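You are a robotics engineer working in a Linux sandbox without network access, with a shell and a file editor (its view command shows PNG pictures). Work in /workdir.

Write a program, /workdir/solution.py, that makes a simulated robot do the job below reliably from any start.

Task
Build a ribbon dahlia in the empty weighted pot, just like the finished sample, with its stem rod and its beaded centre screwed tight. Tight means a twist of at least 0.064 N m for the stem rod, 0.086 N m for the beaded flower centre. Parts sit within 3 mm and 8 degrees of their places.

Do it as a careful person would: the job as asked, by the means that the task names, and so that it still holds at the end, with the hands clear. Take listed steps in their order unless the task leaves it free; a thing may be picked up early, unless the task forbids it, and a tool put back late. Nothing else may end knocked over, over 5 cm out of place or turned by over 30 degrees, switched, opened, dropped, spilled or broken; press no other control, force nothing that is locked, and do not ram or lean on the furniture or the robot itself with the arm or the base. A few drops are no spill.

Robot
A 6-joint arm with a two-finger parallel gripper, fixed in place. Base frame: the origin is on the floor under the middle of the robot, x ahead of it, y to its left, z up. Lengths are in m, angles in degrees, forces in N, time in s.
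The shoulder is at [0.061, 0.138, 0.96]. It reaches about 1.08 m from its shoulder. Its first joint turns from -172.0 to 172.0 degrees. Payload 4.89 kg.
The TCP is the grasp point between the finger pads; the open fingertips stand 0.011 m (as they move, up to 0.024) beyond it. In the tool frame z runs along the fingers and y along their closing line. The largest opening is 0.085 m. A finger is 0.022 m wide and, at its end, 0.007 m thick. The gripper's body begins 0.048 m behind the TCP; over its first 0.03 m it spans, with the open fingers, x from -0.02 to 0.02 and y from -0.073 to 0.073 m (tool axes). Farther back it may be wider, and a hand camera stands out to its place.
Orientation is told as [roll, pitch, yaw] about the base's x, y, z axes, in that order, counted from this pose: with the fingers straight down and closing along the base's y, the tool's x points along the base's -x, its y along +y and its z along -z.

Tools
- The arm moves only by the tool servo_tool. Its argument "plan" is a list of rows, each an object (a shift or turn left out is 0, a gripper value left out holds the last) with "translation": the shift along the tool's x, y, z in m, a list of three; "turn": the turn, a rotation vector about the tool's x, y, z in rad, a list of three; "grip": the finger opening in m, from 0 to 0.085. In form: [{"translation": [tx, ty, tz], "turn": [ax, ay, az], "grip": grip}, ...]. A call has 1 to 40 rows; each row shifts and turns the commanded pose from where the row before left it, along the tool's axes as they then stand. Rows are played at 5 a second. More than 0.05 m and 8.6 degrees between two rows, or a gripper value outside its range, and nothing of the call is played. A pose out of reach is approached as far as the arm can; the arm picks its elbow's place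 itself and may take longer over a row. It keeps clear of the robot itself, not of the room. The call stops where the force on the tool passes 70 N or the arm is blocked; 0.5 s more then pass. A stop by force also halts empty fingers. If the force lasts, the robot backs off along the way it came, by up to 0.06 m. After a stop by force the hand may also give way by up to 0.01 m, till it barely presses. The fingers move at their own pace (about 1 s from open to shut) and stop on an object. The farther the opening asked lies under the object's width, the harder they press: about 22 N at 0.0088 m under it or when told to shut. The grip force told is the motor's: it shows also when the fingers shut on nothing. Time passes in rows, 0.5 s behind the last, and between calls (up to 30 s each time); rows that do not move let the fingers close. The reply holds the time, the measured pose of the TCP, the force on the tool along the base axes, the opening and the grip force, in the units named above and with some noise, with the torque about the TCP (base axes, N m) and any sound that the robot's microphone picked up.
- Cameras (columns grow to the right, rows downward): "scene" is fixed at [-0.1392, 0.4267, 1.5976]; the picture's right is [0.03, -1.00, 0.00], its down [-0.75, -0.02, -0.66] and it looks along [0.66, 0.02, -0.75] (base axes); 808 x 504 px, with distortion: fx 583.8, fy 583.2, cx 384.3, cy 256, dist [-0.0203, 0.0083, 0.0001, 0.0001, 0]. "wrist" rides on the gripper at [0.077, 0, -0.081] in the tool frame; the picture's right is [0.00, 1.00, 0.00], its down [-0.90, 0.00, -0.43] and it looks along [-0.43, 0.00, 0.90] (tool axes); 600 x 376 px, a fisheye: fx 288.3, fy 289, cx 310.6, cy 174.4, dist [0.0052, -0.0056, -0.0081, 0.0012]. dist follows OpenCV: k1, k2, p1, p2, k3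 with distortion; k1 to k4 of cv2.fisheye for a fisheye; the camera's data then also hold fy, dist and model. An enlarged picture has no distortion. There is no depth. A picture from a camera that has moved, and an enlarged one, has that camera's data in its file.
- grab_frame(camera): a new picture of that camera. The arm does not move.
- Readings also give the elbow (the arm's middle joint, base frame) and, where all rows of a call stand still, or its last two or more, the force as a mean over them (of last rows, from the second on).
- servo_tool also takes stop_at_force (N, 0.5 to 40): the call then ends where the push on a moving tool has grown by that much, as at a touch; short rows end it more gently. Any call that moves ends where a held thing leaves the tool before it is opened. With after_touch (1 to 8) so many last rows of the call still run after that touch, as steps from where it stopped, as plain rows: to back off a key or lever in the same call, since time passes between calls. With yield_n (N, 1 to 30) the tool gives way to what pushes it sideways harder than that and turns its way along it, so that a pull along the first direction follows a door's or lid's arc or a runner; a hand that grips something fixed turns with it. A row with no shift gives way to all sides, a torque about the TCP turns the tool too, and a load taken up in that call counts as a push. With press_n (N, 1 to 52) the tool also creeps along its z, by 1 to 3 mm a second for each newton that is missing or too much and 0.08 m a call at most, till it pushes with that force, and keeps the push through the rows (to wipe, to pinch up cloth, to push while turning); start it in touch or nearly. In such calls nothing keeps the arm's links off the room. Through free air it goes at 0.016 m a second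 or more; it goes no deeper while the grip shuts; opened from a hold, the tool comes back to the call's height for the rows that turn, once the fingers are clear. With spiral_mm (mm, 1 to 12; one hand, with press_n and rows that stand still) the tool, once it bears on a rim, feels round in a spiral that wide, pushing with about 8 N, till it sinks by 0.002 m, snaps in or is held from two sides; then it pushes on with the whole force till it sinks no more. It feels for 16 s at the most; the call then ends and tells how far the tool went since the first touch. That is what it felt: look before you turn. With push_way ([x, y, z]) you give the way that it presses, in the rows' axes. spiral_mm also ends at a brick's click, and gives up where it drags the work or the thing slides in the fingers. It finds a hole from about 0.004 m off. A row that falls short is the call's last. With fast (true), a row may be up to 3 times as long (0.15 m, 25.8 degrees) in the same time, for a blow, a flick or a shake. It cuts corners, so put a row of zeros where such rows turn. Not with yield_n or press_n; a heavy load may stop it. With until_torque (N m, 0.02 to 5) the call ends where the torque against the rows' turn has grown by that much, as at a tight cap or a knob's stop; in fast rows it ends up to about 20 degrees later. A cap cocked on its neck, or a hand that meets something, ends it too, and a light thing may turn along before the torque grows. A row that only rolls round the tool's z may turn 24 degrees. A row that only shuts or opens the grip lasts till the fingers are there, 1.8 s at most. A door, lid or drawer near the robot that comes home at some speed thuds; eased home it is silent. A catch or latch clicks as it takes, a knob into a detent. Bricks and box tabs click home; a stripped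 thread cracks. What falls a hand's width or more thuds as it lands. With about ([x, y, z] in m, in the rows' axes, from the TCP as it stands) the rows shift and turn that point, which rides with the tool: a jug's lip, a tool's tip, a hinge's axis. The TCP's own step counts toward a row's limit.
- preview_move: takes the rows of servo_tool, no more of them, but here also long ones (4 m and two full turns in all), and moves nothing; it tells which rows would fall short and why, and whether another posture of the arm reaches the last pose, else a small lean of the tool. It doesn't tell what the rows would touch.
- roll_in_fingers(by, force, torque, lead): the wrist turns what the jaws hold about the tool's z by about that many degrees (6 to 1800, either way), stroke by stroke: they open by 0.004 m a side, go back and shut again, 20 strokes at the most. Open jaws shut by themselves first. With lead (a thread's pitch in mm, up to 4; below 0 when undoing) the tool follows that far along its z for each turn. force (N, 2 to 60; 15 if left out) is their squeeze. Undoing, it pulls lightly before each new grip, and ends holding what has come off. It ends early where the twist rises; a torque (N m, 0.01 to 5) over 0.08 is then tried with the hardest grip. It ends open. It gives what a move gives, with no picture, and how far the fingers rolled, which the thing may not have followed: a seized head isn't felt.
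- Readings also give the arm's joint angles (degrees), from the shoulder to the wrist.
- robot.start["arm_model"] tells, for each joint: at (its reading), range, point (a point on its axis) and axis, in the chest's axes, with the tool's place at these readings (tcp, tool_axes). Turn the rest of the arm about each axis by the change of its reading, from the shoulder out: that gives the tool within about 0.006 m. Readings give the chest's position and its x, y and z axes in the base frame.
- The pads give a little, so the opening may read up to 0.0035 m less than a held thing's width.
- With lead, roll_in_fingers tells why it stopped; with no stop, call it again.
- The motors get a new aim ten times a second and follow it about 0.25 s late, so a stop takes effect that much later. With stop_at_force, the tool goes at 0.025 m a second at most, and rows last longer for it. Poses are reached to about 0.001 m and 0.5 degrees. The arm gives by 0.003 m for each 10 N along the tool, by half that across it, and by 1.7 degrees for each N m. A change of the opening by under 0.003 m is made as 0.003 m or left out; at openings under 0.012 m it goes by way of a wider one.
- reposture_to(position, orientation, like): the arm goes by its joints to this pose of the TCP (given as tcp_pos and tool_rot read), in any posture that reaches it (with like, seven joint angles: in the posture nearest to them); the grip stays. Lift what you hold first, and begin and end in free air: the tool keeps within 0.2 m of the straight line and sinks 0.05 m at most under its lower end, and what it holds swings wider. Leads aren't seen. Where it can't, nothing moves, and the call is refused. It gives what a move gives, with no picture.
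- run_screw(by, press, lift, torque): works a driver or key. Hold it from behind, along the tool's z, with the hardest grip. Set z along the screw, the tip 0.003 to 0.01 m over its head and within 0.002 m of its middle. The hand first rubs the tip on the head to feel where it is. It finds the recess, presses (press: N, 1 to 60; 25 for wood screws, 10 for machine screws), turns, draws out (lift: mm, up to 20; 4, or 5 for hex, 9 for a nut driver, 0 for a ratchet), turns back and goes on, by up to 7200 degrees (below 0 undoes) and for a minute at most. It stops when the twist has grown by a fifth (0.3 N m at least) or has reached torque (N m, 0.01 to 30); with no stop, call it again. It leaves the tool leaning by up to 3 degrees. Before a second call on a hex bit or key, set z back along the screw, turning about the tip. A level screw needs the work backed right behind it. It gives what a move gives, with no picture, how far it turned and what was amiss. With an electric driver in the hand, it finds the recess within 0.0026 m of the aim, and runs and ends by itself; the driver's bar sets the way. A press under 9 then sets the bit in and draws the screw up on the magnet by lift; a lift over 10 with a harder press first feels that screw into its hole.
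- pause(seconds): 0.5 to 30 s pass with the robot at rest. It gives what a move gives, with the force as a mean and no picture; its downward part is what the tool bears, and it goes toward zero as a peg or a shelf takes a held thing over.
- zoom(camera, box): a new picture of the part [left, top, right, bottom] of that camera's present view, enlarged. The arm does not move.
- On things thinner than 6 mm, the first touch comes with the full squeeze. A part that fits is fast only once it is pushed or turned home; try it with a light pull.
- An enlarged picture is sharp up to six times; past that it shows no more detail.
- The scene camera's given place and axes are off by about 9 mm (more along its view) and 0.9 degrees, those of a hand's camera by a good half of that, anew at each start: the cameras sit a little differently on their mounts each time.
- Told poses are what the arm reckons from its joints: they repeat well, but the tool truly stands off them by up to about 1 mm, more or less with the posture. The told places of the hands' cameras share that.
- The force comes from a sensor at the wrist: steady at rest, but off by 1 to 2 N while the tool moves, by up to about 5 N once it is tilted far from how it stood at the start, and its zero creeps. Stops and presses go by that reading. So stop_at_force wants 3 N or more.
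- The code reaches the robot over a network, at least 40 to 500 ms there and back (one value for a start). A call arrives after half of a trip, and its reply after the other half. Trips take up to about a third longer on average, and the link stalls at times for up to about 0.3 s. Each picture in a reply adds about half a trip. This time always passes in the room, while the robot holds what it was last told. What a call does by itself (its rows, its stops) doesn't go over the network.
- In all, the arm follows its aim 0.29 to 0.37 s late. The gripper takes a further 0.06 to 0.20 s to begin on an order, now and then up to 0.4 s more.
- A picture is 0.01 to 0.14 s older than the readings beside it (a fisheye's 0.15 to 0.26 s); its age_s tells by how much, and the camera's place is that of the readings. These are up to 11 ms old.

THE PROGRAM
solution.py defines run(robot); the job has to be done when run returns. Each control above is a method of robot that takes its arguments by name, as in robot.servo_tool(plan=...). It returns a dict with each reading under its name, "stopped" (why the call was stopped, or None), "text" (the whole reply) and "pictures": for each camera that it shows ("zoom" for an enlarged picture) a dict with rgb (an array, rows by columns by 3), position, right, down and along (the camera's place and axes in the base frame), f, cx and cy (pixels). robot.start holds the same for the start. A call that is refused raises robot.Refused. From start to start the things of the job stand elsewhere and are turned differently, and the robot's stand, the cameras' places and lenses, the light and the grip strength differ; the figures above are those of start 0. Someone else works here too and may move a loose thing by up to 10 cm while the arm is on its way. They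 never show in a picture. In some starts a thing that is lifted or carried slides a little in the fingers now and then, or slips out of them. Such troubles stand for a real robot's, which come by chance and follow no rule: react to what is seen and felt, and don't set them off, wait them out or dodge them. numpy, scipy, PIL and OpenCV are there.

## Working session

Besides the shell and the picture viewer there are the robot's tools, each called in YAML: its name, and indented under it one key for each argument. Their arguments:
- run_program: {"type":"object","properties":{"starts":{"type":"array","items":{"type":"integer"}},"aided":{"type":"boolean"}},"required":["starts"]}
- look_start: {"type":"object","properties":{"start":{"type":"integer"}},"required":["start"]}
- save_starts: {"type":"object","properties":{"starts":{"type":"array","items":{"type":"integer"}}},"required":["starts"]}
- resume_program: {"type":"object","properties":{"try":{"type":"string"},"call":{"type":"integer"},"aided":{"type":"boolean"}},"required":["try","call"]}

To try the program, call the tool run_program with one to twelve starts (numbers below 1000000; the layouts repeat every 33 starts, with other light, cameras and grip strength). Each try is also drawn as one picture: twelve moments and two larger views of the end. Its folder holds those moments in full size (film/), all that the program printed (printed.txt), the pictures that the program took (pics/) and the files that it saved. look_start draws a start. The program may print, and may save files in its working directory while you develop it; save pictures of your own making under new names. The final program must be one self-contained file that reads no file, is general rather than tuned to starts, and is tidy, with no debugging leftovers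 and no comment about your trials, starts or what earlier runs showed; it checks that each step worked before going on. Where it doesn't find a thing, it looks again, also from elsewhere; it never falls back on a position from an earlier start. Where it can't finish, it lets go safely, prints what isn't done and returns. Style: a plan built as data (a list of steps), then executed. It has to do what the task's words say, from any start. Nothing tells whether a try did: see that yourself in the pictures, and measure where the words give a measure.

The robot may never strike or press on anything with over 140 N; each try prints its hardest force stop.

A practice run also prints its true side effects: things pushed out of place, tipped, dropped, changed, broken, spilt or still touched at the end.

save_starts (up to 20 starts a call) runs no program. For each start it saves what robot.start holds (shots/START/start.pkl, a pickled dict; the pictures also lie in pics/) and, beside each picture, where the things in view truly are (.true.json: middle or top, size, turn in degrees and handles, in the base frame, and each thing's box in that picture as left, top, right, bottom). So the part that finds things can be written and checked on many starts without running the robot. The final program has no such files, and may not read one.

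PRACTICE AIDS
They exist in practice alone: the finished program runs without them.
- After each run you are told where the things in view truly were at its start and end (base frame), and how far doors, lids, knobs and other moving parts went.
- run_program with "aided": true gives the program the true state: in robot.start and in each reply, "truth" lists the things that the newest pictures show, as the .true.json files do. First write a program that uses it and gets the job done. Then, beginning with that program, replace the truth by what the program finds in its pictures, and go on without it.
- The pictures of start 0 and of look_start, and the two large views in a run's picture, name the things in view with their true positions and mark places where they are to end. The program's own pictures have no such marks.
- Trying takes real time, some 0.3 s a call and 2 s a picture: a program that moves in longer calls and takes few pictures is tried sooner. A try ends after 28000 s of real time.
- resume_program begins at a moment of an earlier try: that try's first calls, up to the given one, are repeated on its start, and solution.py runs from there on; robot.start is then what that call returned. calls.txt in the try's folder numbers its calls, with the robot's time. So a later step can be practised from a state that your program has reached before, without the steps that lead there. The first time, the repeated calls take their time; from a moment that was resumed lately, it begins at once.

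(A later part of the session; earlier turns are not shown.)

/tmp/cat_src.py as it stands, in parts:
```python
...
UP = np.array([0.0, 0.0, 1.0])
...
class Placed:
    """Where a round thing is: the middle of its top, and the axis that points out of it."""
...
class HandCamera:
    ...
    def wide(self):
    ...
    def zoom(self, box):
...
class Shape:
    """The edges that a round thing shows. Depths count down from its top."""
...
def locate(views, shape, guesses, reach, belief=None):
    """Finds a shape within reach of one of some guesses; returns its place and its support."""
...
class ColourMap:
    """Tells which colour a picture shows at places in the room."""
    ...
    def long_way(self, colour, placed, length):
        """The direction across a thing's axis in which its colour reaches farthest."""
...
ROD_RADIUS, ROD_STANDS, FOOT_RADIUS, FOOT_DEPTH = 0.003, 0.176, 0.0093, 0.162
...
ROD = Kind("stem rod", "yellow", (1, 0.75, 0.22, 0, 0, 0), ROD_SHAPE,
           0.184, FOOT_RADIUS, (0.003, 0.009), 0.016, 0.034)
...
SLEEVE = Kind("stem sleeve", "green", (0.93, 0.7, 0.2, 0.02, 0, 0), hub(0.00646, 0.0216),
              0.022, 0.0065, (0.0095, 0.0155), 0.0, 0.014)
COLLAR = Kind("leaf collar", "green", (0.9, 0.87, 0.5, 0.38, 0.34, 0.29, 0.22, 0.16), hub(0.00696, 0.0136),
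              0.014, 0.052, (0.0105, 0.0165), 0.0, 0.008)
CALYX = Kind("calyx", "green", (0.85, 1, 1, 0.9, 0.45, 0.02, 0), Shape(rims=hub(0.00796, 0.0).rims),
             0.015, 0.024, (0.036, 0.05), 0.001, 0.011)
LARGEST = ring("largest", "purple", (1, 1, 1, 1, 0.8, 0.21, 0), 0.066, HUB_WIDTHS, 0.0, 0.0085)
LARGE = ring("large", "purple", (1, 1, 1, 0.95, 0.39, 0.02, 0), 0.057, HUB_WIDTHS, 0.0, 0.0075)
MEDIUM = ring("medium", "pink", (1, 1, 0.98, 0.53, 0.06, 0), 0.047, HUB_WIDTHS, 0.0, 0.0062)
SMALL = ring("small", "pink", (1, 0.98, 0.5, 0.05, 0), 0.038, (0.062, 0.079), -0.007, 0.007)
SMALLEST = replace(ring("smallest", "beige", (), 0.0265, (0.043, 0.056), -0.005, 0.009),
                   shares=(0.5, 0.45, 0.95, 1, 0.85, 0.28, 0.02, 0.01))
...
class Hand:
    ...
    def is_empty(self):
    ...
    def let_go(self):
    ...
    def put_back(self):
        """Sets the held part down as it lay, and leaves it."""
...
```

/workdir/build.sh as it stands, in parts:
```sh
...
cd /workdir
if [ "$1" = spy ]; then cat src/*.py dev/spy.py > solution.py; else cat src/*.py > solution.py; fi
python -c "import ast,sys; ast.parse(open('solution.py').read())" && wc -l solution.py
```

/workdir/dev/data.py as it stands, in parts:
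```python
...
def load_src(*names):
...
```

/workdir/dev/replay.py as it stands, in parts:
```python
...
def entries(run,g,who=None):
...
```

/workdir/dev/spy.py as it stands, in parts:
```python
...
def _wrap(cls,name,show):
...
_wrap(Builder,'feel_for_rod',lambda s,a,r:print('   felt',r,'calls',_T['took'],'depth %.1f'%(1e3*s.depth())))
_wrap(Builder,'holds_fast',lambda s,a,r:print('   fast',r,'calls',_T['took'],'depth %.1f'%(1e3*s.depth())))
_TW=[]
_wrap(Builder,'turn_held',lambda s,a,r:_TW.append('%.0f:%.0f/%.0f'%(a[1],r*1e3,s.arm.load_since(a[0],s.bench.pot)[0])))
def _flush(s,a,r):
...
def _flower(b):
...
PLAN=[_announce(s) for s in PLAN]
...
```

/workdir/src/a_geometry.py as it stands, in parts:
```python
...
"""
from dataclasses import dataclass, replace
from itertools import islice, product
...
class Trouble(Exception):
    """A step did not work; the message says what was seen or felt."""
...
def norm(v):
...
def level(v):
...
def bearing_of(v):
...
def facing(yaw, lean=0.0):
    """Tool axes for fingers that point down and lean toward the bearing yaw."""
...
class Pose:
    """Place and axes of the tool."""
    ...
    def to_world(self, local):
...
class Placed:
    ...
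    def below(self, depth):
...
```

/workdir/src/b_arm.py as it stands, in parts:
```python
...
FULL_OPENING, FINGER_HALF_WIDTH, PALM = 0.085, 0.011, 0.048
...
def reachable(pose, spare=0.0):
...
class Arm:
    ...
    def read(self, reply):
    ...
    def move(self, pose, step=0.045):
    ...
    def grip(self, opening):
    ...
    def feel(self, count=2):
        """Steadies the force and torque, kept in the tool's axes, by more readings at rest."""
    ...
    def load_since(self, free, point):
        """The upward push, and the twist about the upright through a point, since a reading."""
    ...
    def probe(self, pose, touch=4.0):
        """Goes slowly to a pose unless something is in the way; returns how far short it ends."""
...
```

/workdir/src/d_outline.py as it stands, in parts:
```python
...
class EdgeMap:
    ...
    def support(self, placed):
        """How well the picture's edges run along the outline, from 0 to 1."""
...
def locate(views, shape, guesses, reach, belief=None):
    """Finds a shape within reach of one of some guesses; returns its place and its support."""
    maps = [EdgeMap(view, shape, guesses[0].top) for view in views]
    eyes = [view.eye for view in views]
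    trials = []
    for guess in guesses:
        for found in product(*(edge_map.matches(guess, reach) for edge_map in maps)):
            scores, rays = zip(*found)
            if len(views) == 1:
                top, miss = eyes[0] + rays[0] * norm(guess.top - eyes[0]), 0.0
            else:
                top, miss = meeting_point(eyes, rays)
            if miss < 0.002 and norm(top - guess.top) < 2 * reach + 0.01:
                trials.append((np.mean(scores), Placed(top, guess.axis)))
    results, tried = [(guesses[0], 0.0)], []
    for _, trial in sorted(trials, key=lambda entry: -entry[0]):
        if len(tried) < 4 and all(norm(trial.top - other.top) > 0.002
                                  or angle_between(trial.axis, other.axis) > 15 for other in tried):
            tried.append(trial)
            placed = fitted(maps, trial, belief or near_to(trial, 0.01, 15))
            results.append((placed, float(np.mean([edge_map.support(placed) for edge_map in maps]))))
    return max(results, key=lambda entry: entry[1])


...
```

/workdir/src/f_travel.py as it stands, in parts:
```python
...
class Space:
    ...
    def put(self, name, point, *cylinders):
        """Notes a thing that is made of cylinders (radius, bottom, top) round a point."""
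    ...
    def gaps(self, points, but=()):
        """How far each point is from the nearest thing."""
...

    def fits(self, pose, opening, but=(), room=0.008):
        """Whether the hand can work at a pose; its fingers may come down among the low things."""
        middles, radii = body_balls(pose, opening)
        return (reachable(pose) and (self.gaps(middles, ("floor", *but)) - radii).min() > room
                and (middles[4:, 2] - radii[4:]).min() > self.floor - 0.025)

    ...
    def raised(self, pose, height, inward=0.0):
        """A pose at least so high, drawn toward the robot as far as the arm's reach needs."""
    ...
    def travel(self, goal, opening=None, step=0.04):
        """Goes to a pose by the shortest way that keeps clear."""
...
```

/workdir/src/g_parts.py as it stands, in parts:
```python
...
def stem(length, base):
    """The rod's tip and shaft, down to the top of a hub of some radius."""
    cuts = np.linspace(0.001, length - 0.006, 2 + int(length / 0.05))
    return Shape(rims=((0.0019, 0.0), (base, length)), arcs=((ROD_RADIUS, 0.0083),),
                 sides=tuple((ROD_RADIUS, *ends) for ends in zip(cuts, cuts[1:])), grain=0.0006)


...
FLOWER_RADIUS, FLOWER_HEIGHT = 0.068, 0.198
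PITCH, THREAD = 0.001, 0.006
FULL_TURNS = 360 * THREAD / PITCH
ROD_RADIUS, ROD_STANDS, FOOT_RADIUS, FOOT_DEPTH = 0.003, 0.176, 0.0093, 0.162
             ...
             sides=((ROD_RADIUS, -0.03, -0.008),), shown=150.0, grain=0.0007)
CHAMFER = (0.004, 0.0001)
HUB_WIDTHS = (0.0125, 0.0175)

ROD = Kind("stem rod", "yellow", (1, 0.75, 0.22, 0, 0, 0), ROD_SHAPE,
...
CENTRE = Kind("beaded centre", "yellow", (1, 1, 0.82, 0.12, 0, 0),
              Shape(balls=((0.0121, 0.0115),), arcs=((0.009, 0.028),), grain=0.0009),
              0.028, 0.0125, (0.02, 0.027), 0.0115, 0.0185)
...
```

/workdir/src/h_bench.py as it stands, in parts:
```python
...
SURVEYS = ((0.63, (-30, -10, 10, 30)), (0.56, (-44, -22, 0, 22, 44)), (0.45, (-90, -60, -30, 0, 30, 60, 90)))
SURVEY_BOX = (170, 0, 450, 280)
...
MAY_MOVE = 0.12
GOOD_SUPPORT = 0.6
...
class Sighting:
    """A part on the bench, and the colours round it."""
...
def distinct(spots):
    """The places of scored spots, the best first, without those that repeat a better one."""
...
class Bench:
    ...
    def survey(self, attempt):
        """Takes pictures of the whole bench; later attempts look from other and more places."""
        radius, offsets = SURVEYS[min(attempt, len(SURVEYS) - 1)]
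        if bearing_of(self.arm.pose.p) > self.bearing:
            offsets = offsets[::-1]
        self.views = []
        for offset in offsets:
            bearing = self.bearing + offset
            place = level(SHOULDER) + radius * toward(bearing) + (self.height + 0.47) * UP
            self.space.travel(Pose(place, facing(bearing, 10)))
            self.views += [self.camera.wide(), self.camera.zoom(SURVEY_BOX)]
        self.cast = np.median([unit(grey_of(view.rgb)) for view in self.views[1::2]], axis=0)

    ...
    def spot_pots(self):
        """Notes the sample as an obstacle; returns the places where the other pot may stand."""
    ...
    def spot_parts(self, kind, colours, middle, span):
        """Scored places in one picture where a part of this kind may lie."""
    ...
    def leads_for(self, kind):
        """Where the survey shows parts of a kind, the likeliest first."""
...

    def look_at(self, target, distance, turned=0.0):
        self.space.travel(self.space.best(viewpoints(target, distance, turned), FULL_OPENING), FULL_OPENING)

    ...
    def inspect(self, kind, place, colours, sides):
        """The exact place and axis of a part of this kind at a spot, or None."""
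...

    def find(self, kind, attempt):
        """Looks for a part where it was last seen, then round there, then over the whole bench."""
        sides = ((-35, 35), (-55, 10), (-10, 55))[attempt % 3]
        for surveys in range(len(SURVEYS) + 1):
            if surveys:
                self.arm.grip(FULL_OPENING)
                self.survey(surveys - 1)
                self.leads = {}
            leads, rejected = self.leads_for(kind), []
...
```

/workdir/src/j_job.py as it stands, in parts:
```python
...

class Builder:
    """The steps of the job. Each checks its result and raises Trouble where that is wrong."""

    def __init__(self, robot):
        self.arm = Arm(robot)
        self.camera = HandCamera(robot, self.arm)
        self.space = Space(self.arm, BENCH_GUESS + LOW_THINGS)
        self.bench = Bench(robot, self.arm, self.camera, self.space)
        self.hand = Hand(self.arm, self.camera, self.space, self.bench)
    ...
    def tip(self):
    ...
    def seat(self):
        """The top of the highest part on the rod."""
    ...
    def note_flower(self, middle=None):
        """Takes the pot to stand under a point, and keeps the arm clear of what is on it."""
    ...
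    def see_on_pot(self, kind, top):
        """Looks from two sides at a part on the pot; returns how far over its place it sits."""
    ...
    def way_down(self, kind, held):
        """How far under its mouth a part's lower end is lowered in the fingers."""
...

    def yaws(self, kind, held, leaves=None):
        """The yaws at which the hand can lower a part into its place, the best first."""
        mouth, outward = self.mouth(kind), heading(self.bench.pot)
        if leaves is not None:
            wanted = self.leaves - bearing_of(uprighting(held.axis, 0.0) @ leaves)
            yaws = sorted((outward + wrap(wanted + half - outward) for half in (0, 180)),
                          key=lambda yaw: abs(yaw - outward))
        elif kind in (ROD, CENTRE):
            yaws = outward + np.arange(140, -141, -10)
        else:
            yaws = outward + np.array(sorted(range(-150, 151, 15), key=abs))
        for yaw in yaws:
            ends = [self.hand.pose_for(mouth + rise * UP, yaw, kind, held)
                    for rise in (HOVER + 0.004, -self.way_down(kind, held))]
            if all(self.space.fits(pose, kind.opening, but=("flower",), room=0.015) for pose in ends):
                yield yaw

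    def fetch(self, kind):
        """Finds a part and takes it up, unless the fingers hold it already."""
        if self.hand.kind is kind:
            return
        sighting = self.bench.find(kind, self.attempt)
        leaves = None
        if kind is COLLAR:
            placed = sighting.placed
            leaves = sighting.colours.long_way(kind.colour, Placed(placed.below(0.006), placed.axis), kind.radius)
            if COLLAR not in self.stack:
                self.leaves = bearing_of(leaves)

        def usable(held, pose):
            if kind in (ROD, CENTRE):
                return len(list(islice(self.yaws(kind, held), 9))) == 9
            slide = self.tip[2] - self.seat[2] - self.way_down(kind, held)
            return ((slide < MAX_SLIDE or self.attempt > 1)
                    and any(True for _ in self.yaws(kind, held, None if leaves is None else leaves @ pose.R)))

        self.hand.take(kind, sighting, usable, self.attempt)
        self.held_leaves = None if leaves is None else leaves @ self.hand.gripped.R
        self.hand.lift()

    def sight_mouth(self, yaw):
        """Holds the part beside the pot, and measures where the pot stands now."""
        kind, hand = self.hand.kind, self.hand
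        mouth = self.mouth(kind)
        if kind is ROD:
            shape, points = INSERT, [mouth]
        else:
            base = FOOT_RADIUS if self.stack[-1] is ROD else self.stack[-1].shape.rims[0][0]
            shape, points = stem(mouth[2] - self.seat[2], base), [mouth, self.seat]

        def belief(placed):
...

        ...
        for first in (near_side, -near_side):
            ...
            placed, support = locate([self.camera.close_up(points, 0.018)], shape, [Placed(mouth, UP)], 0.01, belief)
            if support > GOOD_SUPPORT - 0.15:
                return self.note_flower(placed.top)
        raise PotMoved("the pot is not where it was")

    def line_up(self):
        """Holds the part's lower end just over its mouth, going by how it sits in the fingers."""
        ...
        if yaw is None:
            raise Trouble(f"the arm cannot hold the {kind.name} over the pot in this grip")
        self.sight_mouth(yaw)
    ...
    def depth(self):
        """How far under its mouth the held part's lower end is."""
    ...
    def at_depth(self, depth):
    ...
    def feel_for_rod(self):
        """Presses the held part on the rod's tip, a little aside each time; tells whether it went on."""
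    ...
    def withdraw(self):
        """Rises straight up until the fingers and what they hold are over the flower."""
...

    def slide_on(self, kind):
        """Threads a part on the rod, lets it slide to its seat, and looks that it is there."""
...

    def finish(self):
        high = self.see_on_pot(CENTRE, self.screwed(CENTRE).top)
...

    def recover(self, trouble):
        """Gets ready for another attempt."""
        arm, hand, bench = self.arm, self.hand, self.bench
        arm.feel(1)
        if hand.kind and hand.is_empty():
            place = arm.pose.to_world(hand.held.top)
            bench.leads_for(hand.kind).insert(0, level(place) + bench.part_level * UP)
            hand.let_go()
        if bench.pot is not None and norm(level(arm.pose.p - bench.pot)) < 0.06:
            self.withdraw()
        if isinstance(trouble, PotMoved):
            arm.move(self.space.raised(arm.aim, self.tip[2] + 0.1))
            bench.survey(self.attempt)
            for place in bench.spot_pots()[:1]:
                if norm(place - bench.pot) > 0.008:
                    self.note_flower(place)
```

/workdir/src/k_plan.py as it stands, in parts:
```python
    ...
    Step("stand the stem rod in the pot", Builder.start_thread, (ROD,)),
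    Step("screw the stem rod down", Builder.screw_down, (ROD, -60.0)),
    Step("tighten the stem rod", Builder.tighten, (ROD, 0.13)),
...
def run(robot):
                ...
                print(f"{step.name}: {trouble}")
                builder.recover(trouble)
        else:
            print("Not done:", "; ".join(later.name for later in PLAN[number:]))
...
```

resume_program:
  try: "021_start104"
  call: 255
  aided: true

```text
start 104: the program ran to its end; ended at 455 s after 73 calls; force stops 0; side effects: none; picture: runs/023_start104/film.png
truly, at the start (base frame, m): weighted pot middle [0.662, 0.663, 0.786], turned -50.0 degrees; stem sleeve middle [0.663, 0.469, 0.789], turned -43.0 degrees; leaf collar middle [0.759, 0.366, 0.785], turned -43.0 degrees; stem sleeve middle [0.7, 0.435, 0.789], turned -43.0 degrees; leaf collar middle [0.836, 0.361, 0.785], turned -43.0 degrees; calyx middle [0.493, 0.639, 0.785], turned 45.0 degrees; largest petal ring middle [0.359, 0.914, 0.785], turned 21.0 degrees; large petal ring middle [0.556, 0.757, 0.787], turned 29.0 degrees; medium petal ring middle [0.747, 0.521, 0.789], turned -43.0 degrees; small petal ring middle [0.841, 0.448, 0.79], turned -43.0 degrees; smallest petal ring middle [0.4, 0.69, 0.789], turned 150.0 degrees; stem rod middle [0.925, 0.385, 0.862], turned -43.0 degrees; beaded flower centre middle [0.841, 0.293, 0.792], turned -43.0 degrees
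truly, at the end (base frame, m): weighted pot middle [0.663, 0.662, 0.786], turned -66.0 degrees; stem sleeve middle [0.663, 0.469, 0.789], turned -43.0 degrees; leaf collar middle [0.759, 0.366, 0.785], turned -43.0 degrees; stem sleeve middle [0.7, 0.435, 0.789], turned -43.0 degrees; leaf collar middle [0.836, 0.361, 0.785], turned -43.0 degrees; calyx middle [0.493, 0.639, 0.785], turned 45.0 degrees; largest petal ring middle [0.359, 0.914, 0.785], turned 21.0 degrees; large petal ring middle [0.556, 0.757, 0.787], turned 29.0 degrees; medium petal ring middle [0.747, 0.521, 0.789], turned -43.0 degrees; small petal ring middle [0.841, 0.448, 0.79], turned -43.0 degrees; smallest petal ring middle [0.4, 0.69, 0.789], turned 150.0 degrees; stem rod middle [0.663, 0.662, 0.896], turned 33.0 degrees; beaded flower centre middle [0.841, 0.293, 0.792], turned -43.0 degrees; finished dahlia middle [0.858, 0.701, 0.884], turned -42.0 degrees; petal board middle [0.438, 0.785, 0.769], turned -45.0 degrees; stem parts board middle [0.793, 0.425, 0.769], turned -43.0 degrees
c3 P every row is in reach
c9 P 0.55 0.85 0 []
c15 P 0.7 0.82 0 []
c21 P 0.7 0.82 35 []
c27 P 0.85 0.82 10 []
c33 P 0.56 1.23 10 []
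c39 P 0.63 1.23 10 []
c50 T 0 9 [-2.0, -0.6, 10.3] [0.0, 1.6, 7.3] 99.1 0.0189 pot:-66.0 rod:15.0
c51 T 3 198 [-3.2, 0.2, 11.0] [0.0, 1.7, 7.3] 96.8 0.0189 pot:-66.0 rod:15.0
c52 T 3 292 [-2.7, -0.5, 10.5] [0.1, 1.7, 7.1] 93.9 0.0189 pot:-66.0 rod:15.0
c53 T 3 252 [-2.8, -0.6, 8.2] [0.3, 1.9, 6.9] 91.0 0.0189 pot:-66.0 rod:15.0
c54 T 3 176 [-2.5, -0.6, 7.9] [0.6, 2.1, 7.0] 87.8 0.0189 pot:-66.0 rod:15.0
c55 T 3 153 [-0.1, 1.4, 8.2] [0.6, 1.9, 6.9] 84.8 0.0189 pot:-66.0 rod:15.0
c56 T 3 199 [-1.3, -0.2, 8.4] [0.7, 1.5, 6.8] 81.7 0.0189 pot:-66.0 rod:15.0
c57 T 3 227 [-1.4, 0.4, 8.6] [0.9, 1.6, 6.3] 78.5 0.0189 pot:-66.0 rod:15.0
c58 T 3 257 [-1.8, -1.1, 8.3] [1.1, 1.7, 6.3] 76.1 0.0189 pot:-66.0 rod:15.0
c59 T 0 282 [-1.3, -1.0, 8.0] [1.1, 1.7, 6.3] 76.1 0.0189 pot:-66.0 rod:15.0
c60 T 0 259 [-1.6, -1.0, 8.0] [1.1, 1.7, 6.3] 76.1 0.0189 pot:-66.0 rod:15.0
c61 T -2 -192 [-2.4, -0.7, 8.1] [0.9, 1.7, 6.3] 76.9 0.0189 pot:-66.0 rod:16.0
c62 T -2 -214 [-2.4, 0.1, 8.7] [0.9, 1.7, 6.3] 78.7 0.0189 pot:-66.0 rod:17.0
c63 T -2 -222 [-2.2, 0.1, 9.9] [0.8, 1.7, 6.3] 81.0 0.0189 pot:-66.0 rod:20.0
c64 T -2 -194 [-2.4, -0.4, 8.4] [0.9, 1.8, 6.4] 82.9 0.0189 pot:-66.0 rod:21.0
c65 T -2 -155 [-1.7, -0.3, 8.2] [0.8, 1.7, 6.4] 84.8 0.0189 pot:-66.0 rod:23.0
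c66 T -2 -151 [-2.2, -1.9, 7.6] [0.6, 1.7, 6.2] 87.2 0.0189 pot:-66.0 rod:26.0
c67 T -2 -158 [-1.9, -1.0, 8.3] [0.5, 1.8, 6.2] 88.8 0.0189 pot:-66.0 rod:27.0
c68 T -2 -94 [-2.4, -0.3, 8.2] [0.5, 1.9, 6.5] 90.8 0.0189 pot:-66.0 rod:29.0
c69 T -2 -71 [-2.1, -0.8, 9.2] [0.4, 1.9, 6.5] 93.0 0.0189 pot:-66.0 rod:32.0
c70 T -2 -96 [-2.6, -0.1, 8.5] [0.3, 1.6, 6.3] 95.1 0.0189 pot:-66.0 rod:33.0
```

```bash
cd /workdir; cat > dev/t_sight.py <<'E'
from replay import *
g=load_src(); globals().update(g)
R=lambda v,k=1e3:(np.round(np.asarray(v)*k,1)+0).tolist()
order=[ROD,SLEEVE,COLLAR,SLEEVE,COLLAR,CALYX,LARGEST,LARGE,MEDIUM,SMALL,SMALLEST]
def stem2(length,base,ch):
    cuts = np.linspace(0.001, length - 0.006, 2 + int(length / 0.05))
    return Shape(rims=((0.0019,0.0),(base,length))+(((0.004,length),) if ch else ()),arcs=((ROD_RADIUS,0.0083),),sides=tuple((ROD_RADIUS,*e) for e in zip(cuts,cuts[1:])),shown=125 if ch else 180,grain=0.0006)
for run in sys.argv[1:]:
    n=0; ref=None; rows=[]
    for w,views,pl,su in entries(run,g):
        if w=='see_on_pot':
            ref=pl.top; z=pl.top[2]
            n=0 if z>0.985 else int(np.argmin(np.abs(0.826+np.cumsum([0]+[k.height for k in order[1:]])-z)))
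        if w=='sight_mouth' and ref is not None and su>0:
            L=FOOT_DEPTH-sum(k.height for k in order[1:n+1]); base=FOOT_RADIUS if n==0 else order[n].shape.rims[0][0]
            mouth=np.array([ref[0],ref[1],pl.top[2]])
            bel=lambda p:np.concatenate([(p.top-mouth)/[.005,.005,.00002],(p.axis-UP)/np.radians(.05)])
            out=[]
            for ch in (0,1):
                p,s=locate(views,stem2(L,base,ch and n>0),[Placed(mouth,UP)],0.01,bel); out.append('%.2f %s'%(s,R(p.top-mouth)[:2]))
            print(run[-3:],n,*out)
E
cd dev; python t_sight.py 021_start100 021_start107 021_start117
```

```text
100 0 0.68 [0.5, 0.3] 0.68 [0.5, 0.3]
100 1 0.64 [-0.1, 1.2] 0.65 [-0.1, 1.1]
100 2 0.55 [0.4, 0.1] 0.59 [0.3, 0.2]
100 3 0.75 [-0.7, 0.6] 0.80 [-0.7, 0.6]
100 4 0.56 [0.3, -0.4] 0.62 [0.2, -0.4]
100 5 0.50 [1.9, -0.8] 0.55 [1.7, -0.8]
100 6 0.66 [1.4, -0.4] 0.70 [1.3, -0.4]
107 0 0.73 [1.0, 1.0] 0.73 [1.0, 1.0]
107 1 0.68 [0.3, 0.1] 0.69 [0.3, 0.1]
107 2 0.64 [0.1, 0.5] 0.67 [0.2, 0.6]
107 3 0.76 [0.5, 0.3] 0.81 [0.5, 0.2]
107 4 0.65 [-0.3, -0.3] 0.71 [-0.3, -0.3]
107 5 0.65 [-0.9, 0.2] 0.69 [-0.9, 0.2]
107 6 0.68 [-0.8, 0.2] 0.72 [-0.7, 0.1]
107 7 0.73 [0.4, -0.3] 0.79 [0.4, -0.3]
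107 8 0.73 [0.2, -0.3] 0.83 [0.2, -0.3]
107 9 0.62 [-0.5, -0.3] 0.73 [-0.5, -0.3]
107 9 0.49 [-0.9, 0.1] 0.61 [-0.9, 0.0]
107 9 0.39 [-0.9, -0.2] 0.31 [-0.9, -0.2]
107 9 0.44 [-0.8, 0.0] 0.56 [-0.9, 0.0]
107 9 0.59 [0.3, -1.2] 0.70 [0.3, -1.1]
107 10 0.78 [-0.2, 0.3] 0.85 [-0.3, 0.4]
117 0 0.70 [0.0, 0.3] 0.70 [0.0, 0.3]
117 1 0.67 [0.7, 0.5] 0.66 [0.1, 0.4]
117 2 0.57 [-0.3, 0.3] 0.60 [-0.3, 0.3]
117 3 0.76 [-0.3, 0.4] 0.80 [-0.3, 0.3]
117 4 0.59 [0.1, -0.3] 0.61 [0.1, -0.3]
117 5 0.59 [0.0, 0.0] 0.67 [0.7, -0.1]
117 6 0.66 [0.3, 0.1] 0.71 [0.3, 0.1]
117 7 0.70 [-0.3, 0.1] 0.76 [-0.3, 0.1]
117 8 0.71 [-0.1, -0.2] 0.80 [-0.1, -0.1]
117 9 0.63 [-0.1, 0.0] 0.76 [-0.1, 0.0]
117 10 0.74 [0.1, 0.3] 0.81 [0.0, 0.3]
```

```bash
cd /workdir; cat > dev/sub.py <<'E'
def sub(p,*pairs):
    s=open(p).read()
    for a,b in pairs:
        assert s.count(a)==1,(p,s.count(a),a)
        s=s.replace(a,b)
    open(p,'w').write(s)
def between(p,a,b,new):
    s=open(p).read(); i=s.index(a); j=s.index(b,i) if b else len(s)
    open(p,'w').write(s[:i]+new+s[j:])
E
python - <<'E'
import sys; sys.path.insert(0,'dev')
from sub import *
sub('src/d_outline.py',
('''    results, tried = [(guesses[0], 0.0)], []''','''    results, tried = [(-1.0, guesses[0], 0.0)], []'''),
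('''            results.append((placed, float(np.mean([edge_map.support(placed) for edge_map in maps]))))
    return max(results, key=lambda entry: entry[1])''','''            support = float(np.mean([edge_map.support(placed) for edge_map in maps]))
            results.append((support - (0.02 * norm(belief(placed)) if belief else 0.0), placed, support))
    return max(results, key=lambda entry: entry[0])[1:]'''))
sub('src/g_parts.py',
('''    return Shape(rims=((0.0019, 0.0), (base, length)), arcs=((ROD_RADIUS, 0.0083),),
                 sides=tuple((ROD_RADIUS, *ends) for ends in zip(cuts, cuts[1:])), grain=0.0006)''',
'''    rims = ((0.0019, 0.0), (base, length)) + (() if base == FOOT_RADIUS else ((CHAMFER[0], length),))
    return Shape(rims=rims, arcs=((ROD_RADIUS, 0.0083),), shown=180.0 if base == FOOT_RADIUS else 125.0,
                 sides=tuple((ROD_RADIUS, *ends) for ends in zip(cuts, cuts[1:])), grain=0.0006)'''),
('''CHAMFER = (0.004, 0.0001)
''',''),
('''PITCH, THREAD = 0.001, 0.006
''','''CHAMFER = (0.004, 0.0001)
PITCH, THREAD = 0.001, 0.006
'''))
sub('src/f_travel.py',
('''    def fits(self, pose, opening, but=(), room=0.008):''','''    def fits(self, pose, opening, but=(), room=0.008, spare=0.0):'''),
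('''        return (reachable(pose) and (self.gaps(middles, ("floor", *but)) - radii).min() > room
                and (middles[4:, 2] - radii[4:]).min() > self.floor - 0.025)''',
'''        return (reachable(pose, spare) and (self.gaps(middles, ("floor", *but)) - radii).min() > room + spare
                and (middles[4:, 2] - radii[4:]).min() > self.floor - 0.025 + spare)'''))
sub('src/h_bench.py',
('''            self.space.travel(Pose(place, facing(bearing, 10)))
            self.views += [self.camera.wide(), self.camera.zoom(SURVEY_BOX)]
''','''            with suppress(Trouble):
                self.space.travel(Pose(place, facing(bearing, 10)))
            self.views += [self.camera.wide(), self.camera.zoom(SURVEY_BOX)]
'''))
between('src/h_bench.py','    def find(self, kind, attempt):',None,'''    def search_near(self, kind, lead, sides, rejected):
        """A sighting of a part of this kind at a place or as far from it as it may have moved, or None."""
        for _ in range(2):
            self.look_at(lead + (0.173 if kind is ROD else 0.0) * UP, 0.06 if kind is ROD else 0.085, sides[0])
            colours = ColourMap(self.camera.wide(), self.cast)
            places = distinct([(misfit + norm(place - lead), place)
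                               for misfit, place in self.spot_parts(kind, colours, lead, MAY_MOVE + kind.radius)
                               if all(norm(place - other) > 0.015 for other in rejected)])
            if not places:
                break
            placed = self.inspect(kind, places[0], colours, sides)
            if placed:
                return Sighting(placed, colours)
            rejected.append(places[0])
        return None

    def find(self, kind, attempt):
        """Looks for a part where it was last seen, then round there, then over the whole bench."""
        sides = ((-35, 35), (-55, 10), (-10, 55))[attempt % 3]
        for surveys in range(len(SURVEYS) + 1):
            if surveys:
                self.arm.grip(FULL_OPENING)
                self.survey(surveys - 1)
                self.leads = {}
            leads, rejected = self.leads_for(kind), []
            while leads:
                with suppress(Trouble):
                    sighting = self.search_near(kind, leads[0], sides, rejected)
                    if sighting:
                        leads[0] = level(sighting.placed.top) + self.part_level * UP
                        if kind is ROD:
                            self.space.put("rod", leads[0], (ROD_RADIUS, 0.0, sighting.placed.top[2]))
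                        return sighting
                leads.pop(0)
        raise Trouble(f"no {kind.name} is to be seen")
''')
sub('src/a_geometry.py',('from dataclasses import','from contextlib import suppress\nfrom dataclasses import'))
sub('src/j_job.py',
('''    def yaws(self, kind, held, leaves=None):''','''    def yaws(self, kind, held, leaves=None, spare=0.0):'''),
('''but=("flower",), room=0.015) for pose in ends):''','''("flower",), 0.012, spare) for pose in ends):'''),
('''                return len(list(islice(self.yaws(kind, held), 9))) == 9
''','''                return len(list(islice(self.yaws(kind, held, spare=0.006), 9))) == 9
'''),
('''                    and any(True for _ in self.yaws(kind, held, None if leaves is None else leaves @ pose.R)))''',
'''                    and any(True for _ in self.yaws(kind, held, None if leaves is None else leaves @ pose.R, 0.006)))'''),
('''            placed = sighting.placed
            leaves = sighting.colours.long_way(kind.colour, Placed(placed.below(0.006), placed.axis), kind.radius)
            if COLLAR not in self.stack:
                self.leaves = bearing_of(leaves)
''','''            leaves = leaves_of(sighting.colours, sighting.placed)
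            if COLLAR not in self.stack:
                self.leaves = bearing_of(leaves)
'''),
('''class Builder:''','''def leaves_of(colours, collar):
    """The way that a collar's leaves point."""
    return colours.long_way(COLLAR.colour, Placed(collar.below(0.006), collar.axis), COLLAR.radius)


class Builder:'''),
('''            if support > GOOD_SUPPORT - 0.15:
                return self.note_flower''','''            if support > GOOD_SUPPORT - 0.18:
                return self.note_flower'''),
('''            raise Trouble(f"the arm cannot hold the {kind.name} over the pot in this grip")''',
'''            hand.put_back()
            raise Trouble(f"the arm cannot hold the {kind.name} over the pot in this grip")'''),
)
between('src/j_job.py','    def slide_on(self, kind):','    def finish(self):','''    def thread_on(self, kind):
        """Lowers a part down the rod as far as the hand can, and lets it go."""
        self.fetch(kind)
        self.line_up()
        if not self.feel_for_rod():
            raise Trouble(f"the {kind.name} does not go on the rod")
        wanted = self.way_down(kind, self.hand.held)
        self.arm.probe(self.at_depth(wanted), touch=7.0)
        if self.depth() < min(wanted - 0.007, kind.height):
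            raise Trouble(f"the {kind.name} sticks on the rod")
        self.hand.let_go()
        self.released = True
        self.withdraw()

    def slide_on(self, kind):
        """Threads a part on the rod, and looks that it has slid to its seat."""
        if not self.released:
            self.thread_on(kind)
        try:
            high = self.see_on_pot(kind, self.seat + kind.height * UP)
        except PotMoved:
            under = self.stack[-1]
            high = self.see_on_pot(under, self.tip if under is ROD else self.seat) - kind.height
        self.released = high > 0.003
        if high > 0.003:
            raise Trouble(f"the {kind.name} sits {1000 * high:.1f} mm over its place")
        if high < -0.003:
            self.bench.lost(kind, self.bench.pot)
            raise Trouble(f"the {kind.name} is not on the rod")
        self.stack.append(kind)
        self.note_flower()
        if kind is COLLAR:
            colours = ColourMap(self.camera.wide(), self.bench.cast)
            self.leaves = bearing_of(leaves_of(colours, Placed(self.seat, UP))) + 90

''')
between('src/j_job.py','    def recover(self, trouble):',None,'''    def recover(self, trouble):
        """Gets ready for another attempt."""
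        arm, hand, bench = self.arm, self.hand, self.bench
        arm.feel(1)
        at_pot = bench.pot is not None and norm(level(arm.pose.p - bench.pot)) < 0.04
        if hand.kind and hand.is_empty():
            if at_pot and hand.kind not in (ROD, CENTRE):
                self.released = True
            else:
                bench.lost(hand.kind, arm.pose.to_world(hand.held.top))
            hand.let_go()
        if at_pot:
            self.withdraw()
        if isinstance(trouble, PotMoved):
            arm.move(self.space.raised(arm.aim, self.tip[2] + 0.1))
            bench.survey(self.attempt)
            for place in bench.spot_pots()[:1]:
                if norm(place - bench.pot) > 0.008:
                    self.note_flower(place)
''')
sub('src/h_bench.py',('''    def look_at(self, target''','''    def lost(self, kind, point):
        """Notes that a part fell at a point, so that it is looked for under that point first."""
        self.leads_for(kind).insert(0, level(point) + self.part_level * UP)

    def look_at(self, target'''))
sub('src/k_plan.py',('(ROD, -60.0)','(ROD, 60.0)'),('''                builder.recover(trouble)
''','''                with suppress(Trouble):
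                    builder.recover(trouble)
'''))
sub('dev/spy.py',("s.arm.load_since(a[0],s.bench.pot)[0])))","s.arm.load_since(a[0],s.bench.pot)[0])+('(%s)'%_flower(s).split()[0][4:-2] if a[1]>30 and _flower(s) else '')))"),
("_wrap(Builder,'holds_fast'","_wrap(Builder,'slide_on',lambda s,a,r:a[0] is COLLAR and print('   leaves %.0f'%(s.leaves-90)))\nPLAN=[replace(p,action=getattr(Builder,p.action.__name__) if p.action.__name__=='slide_on' else p.action) for p in PLAN]\n_wrap(Builder,'holds_fast'"))
E
./build.sh spy
```

```text
1754 solution.py
```

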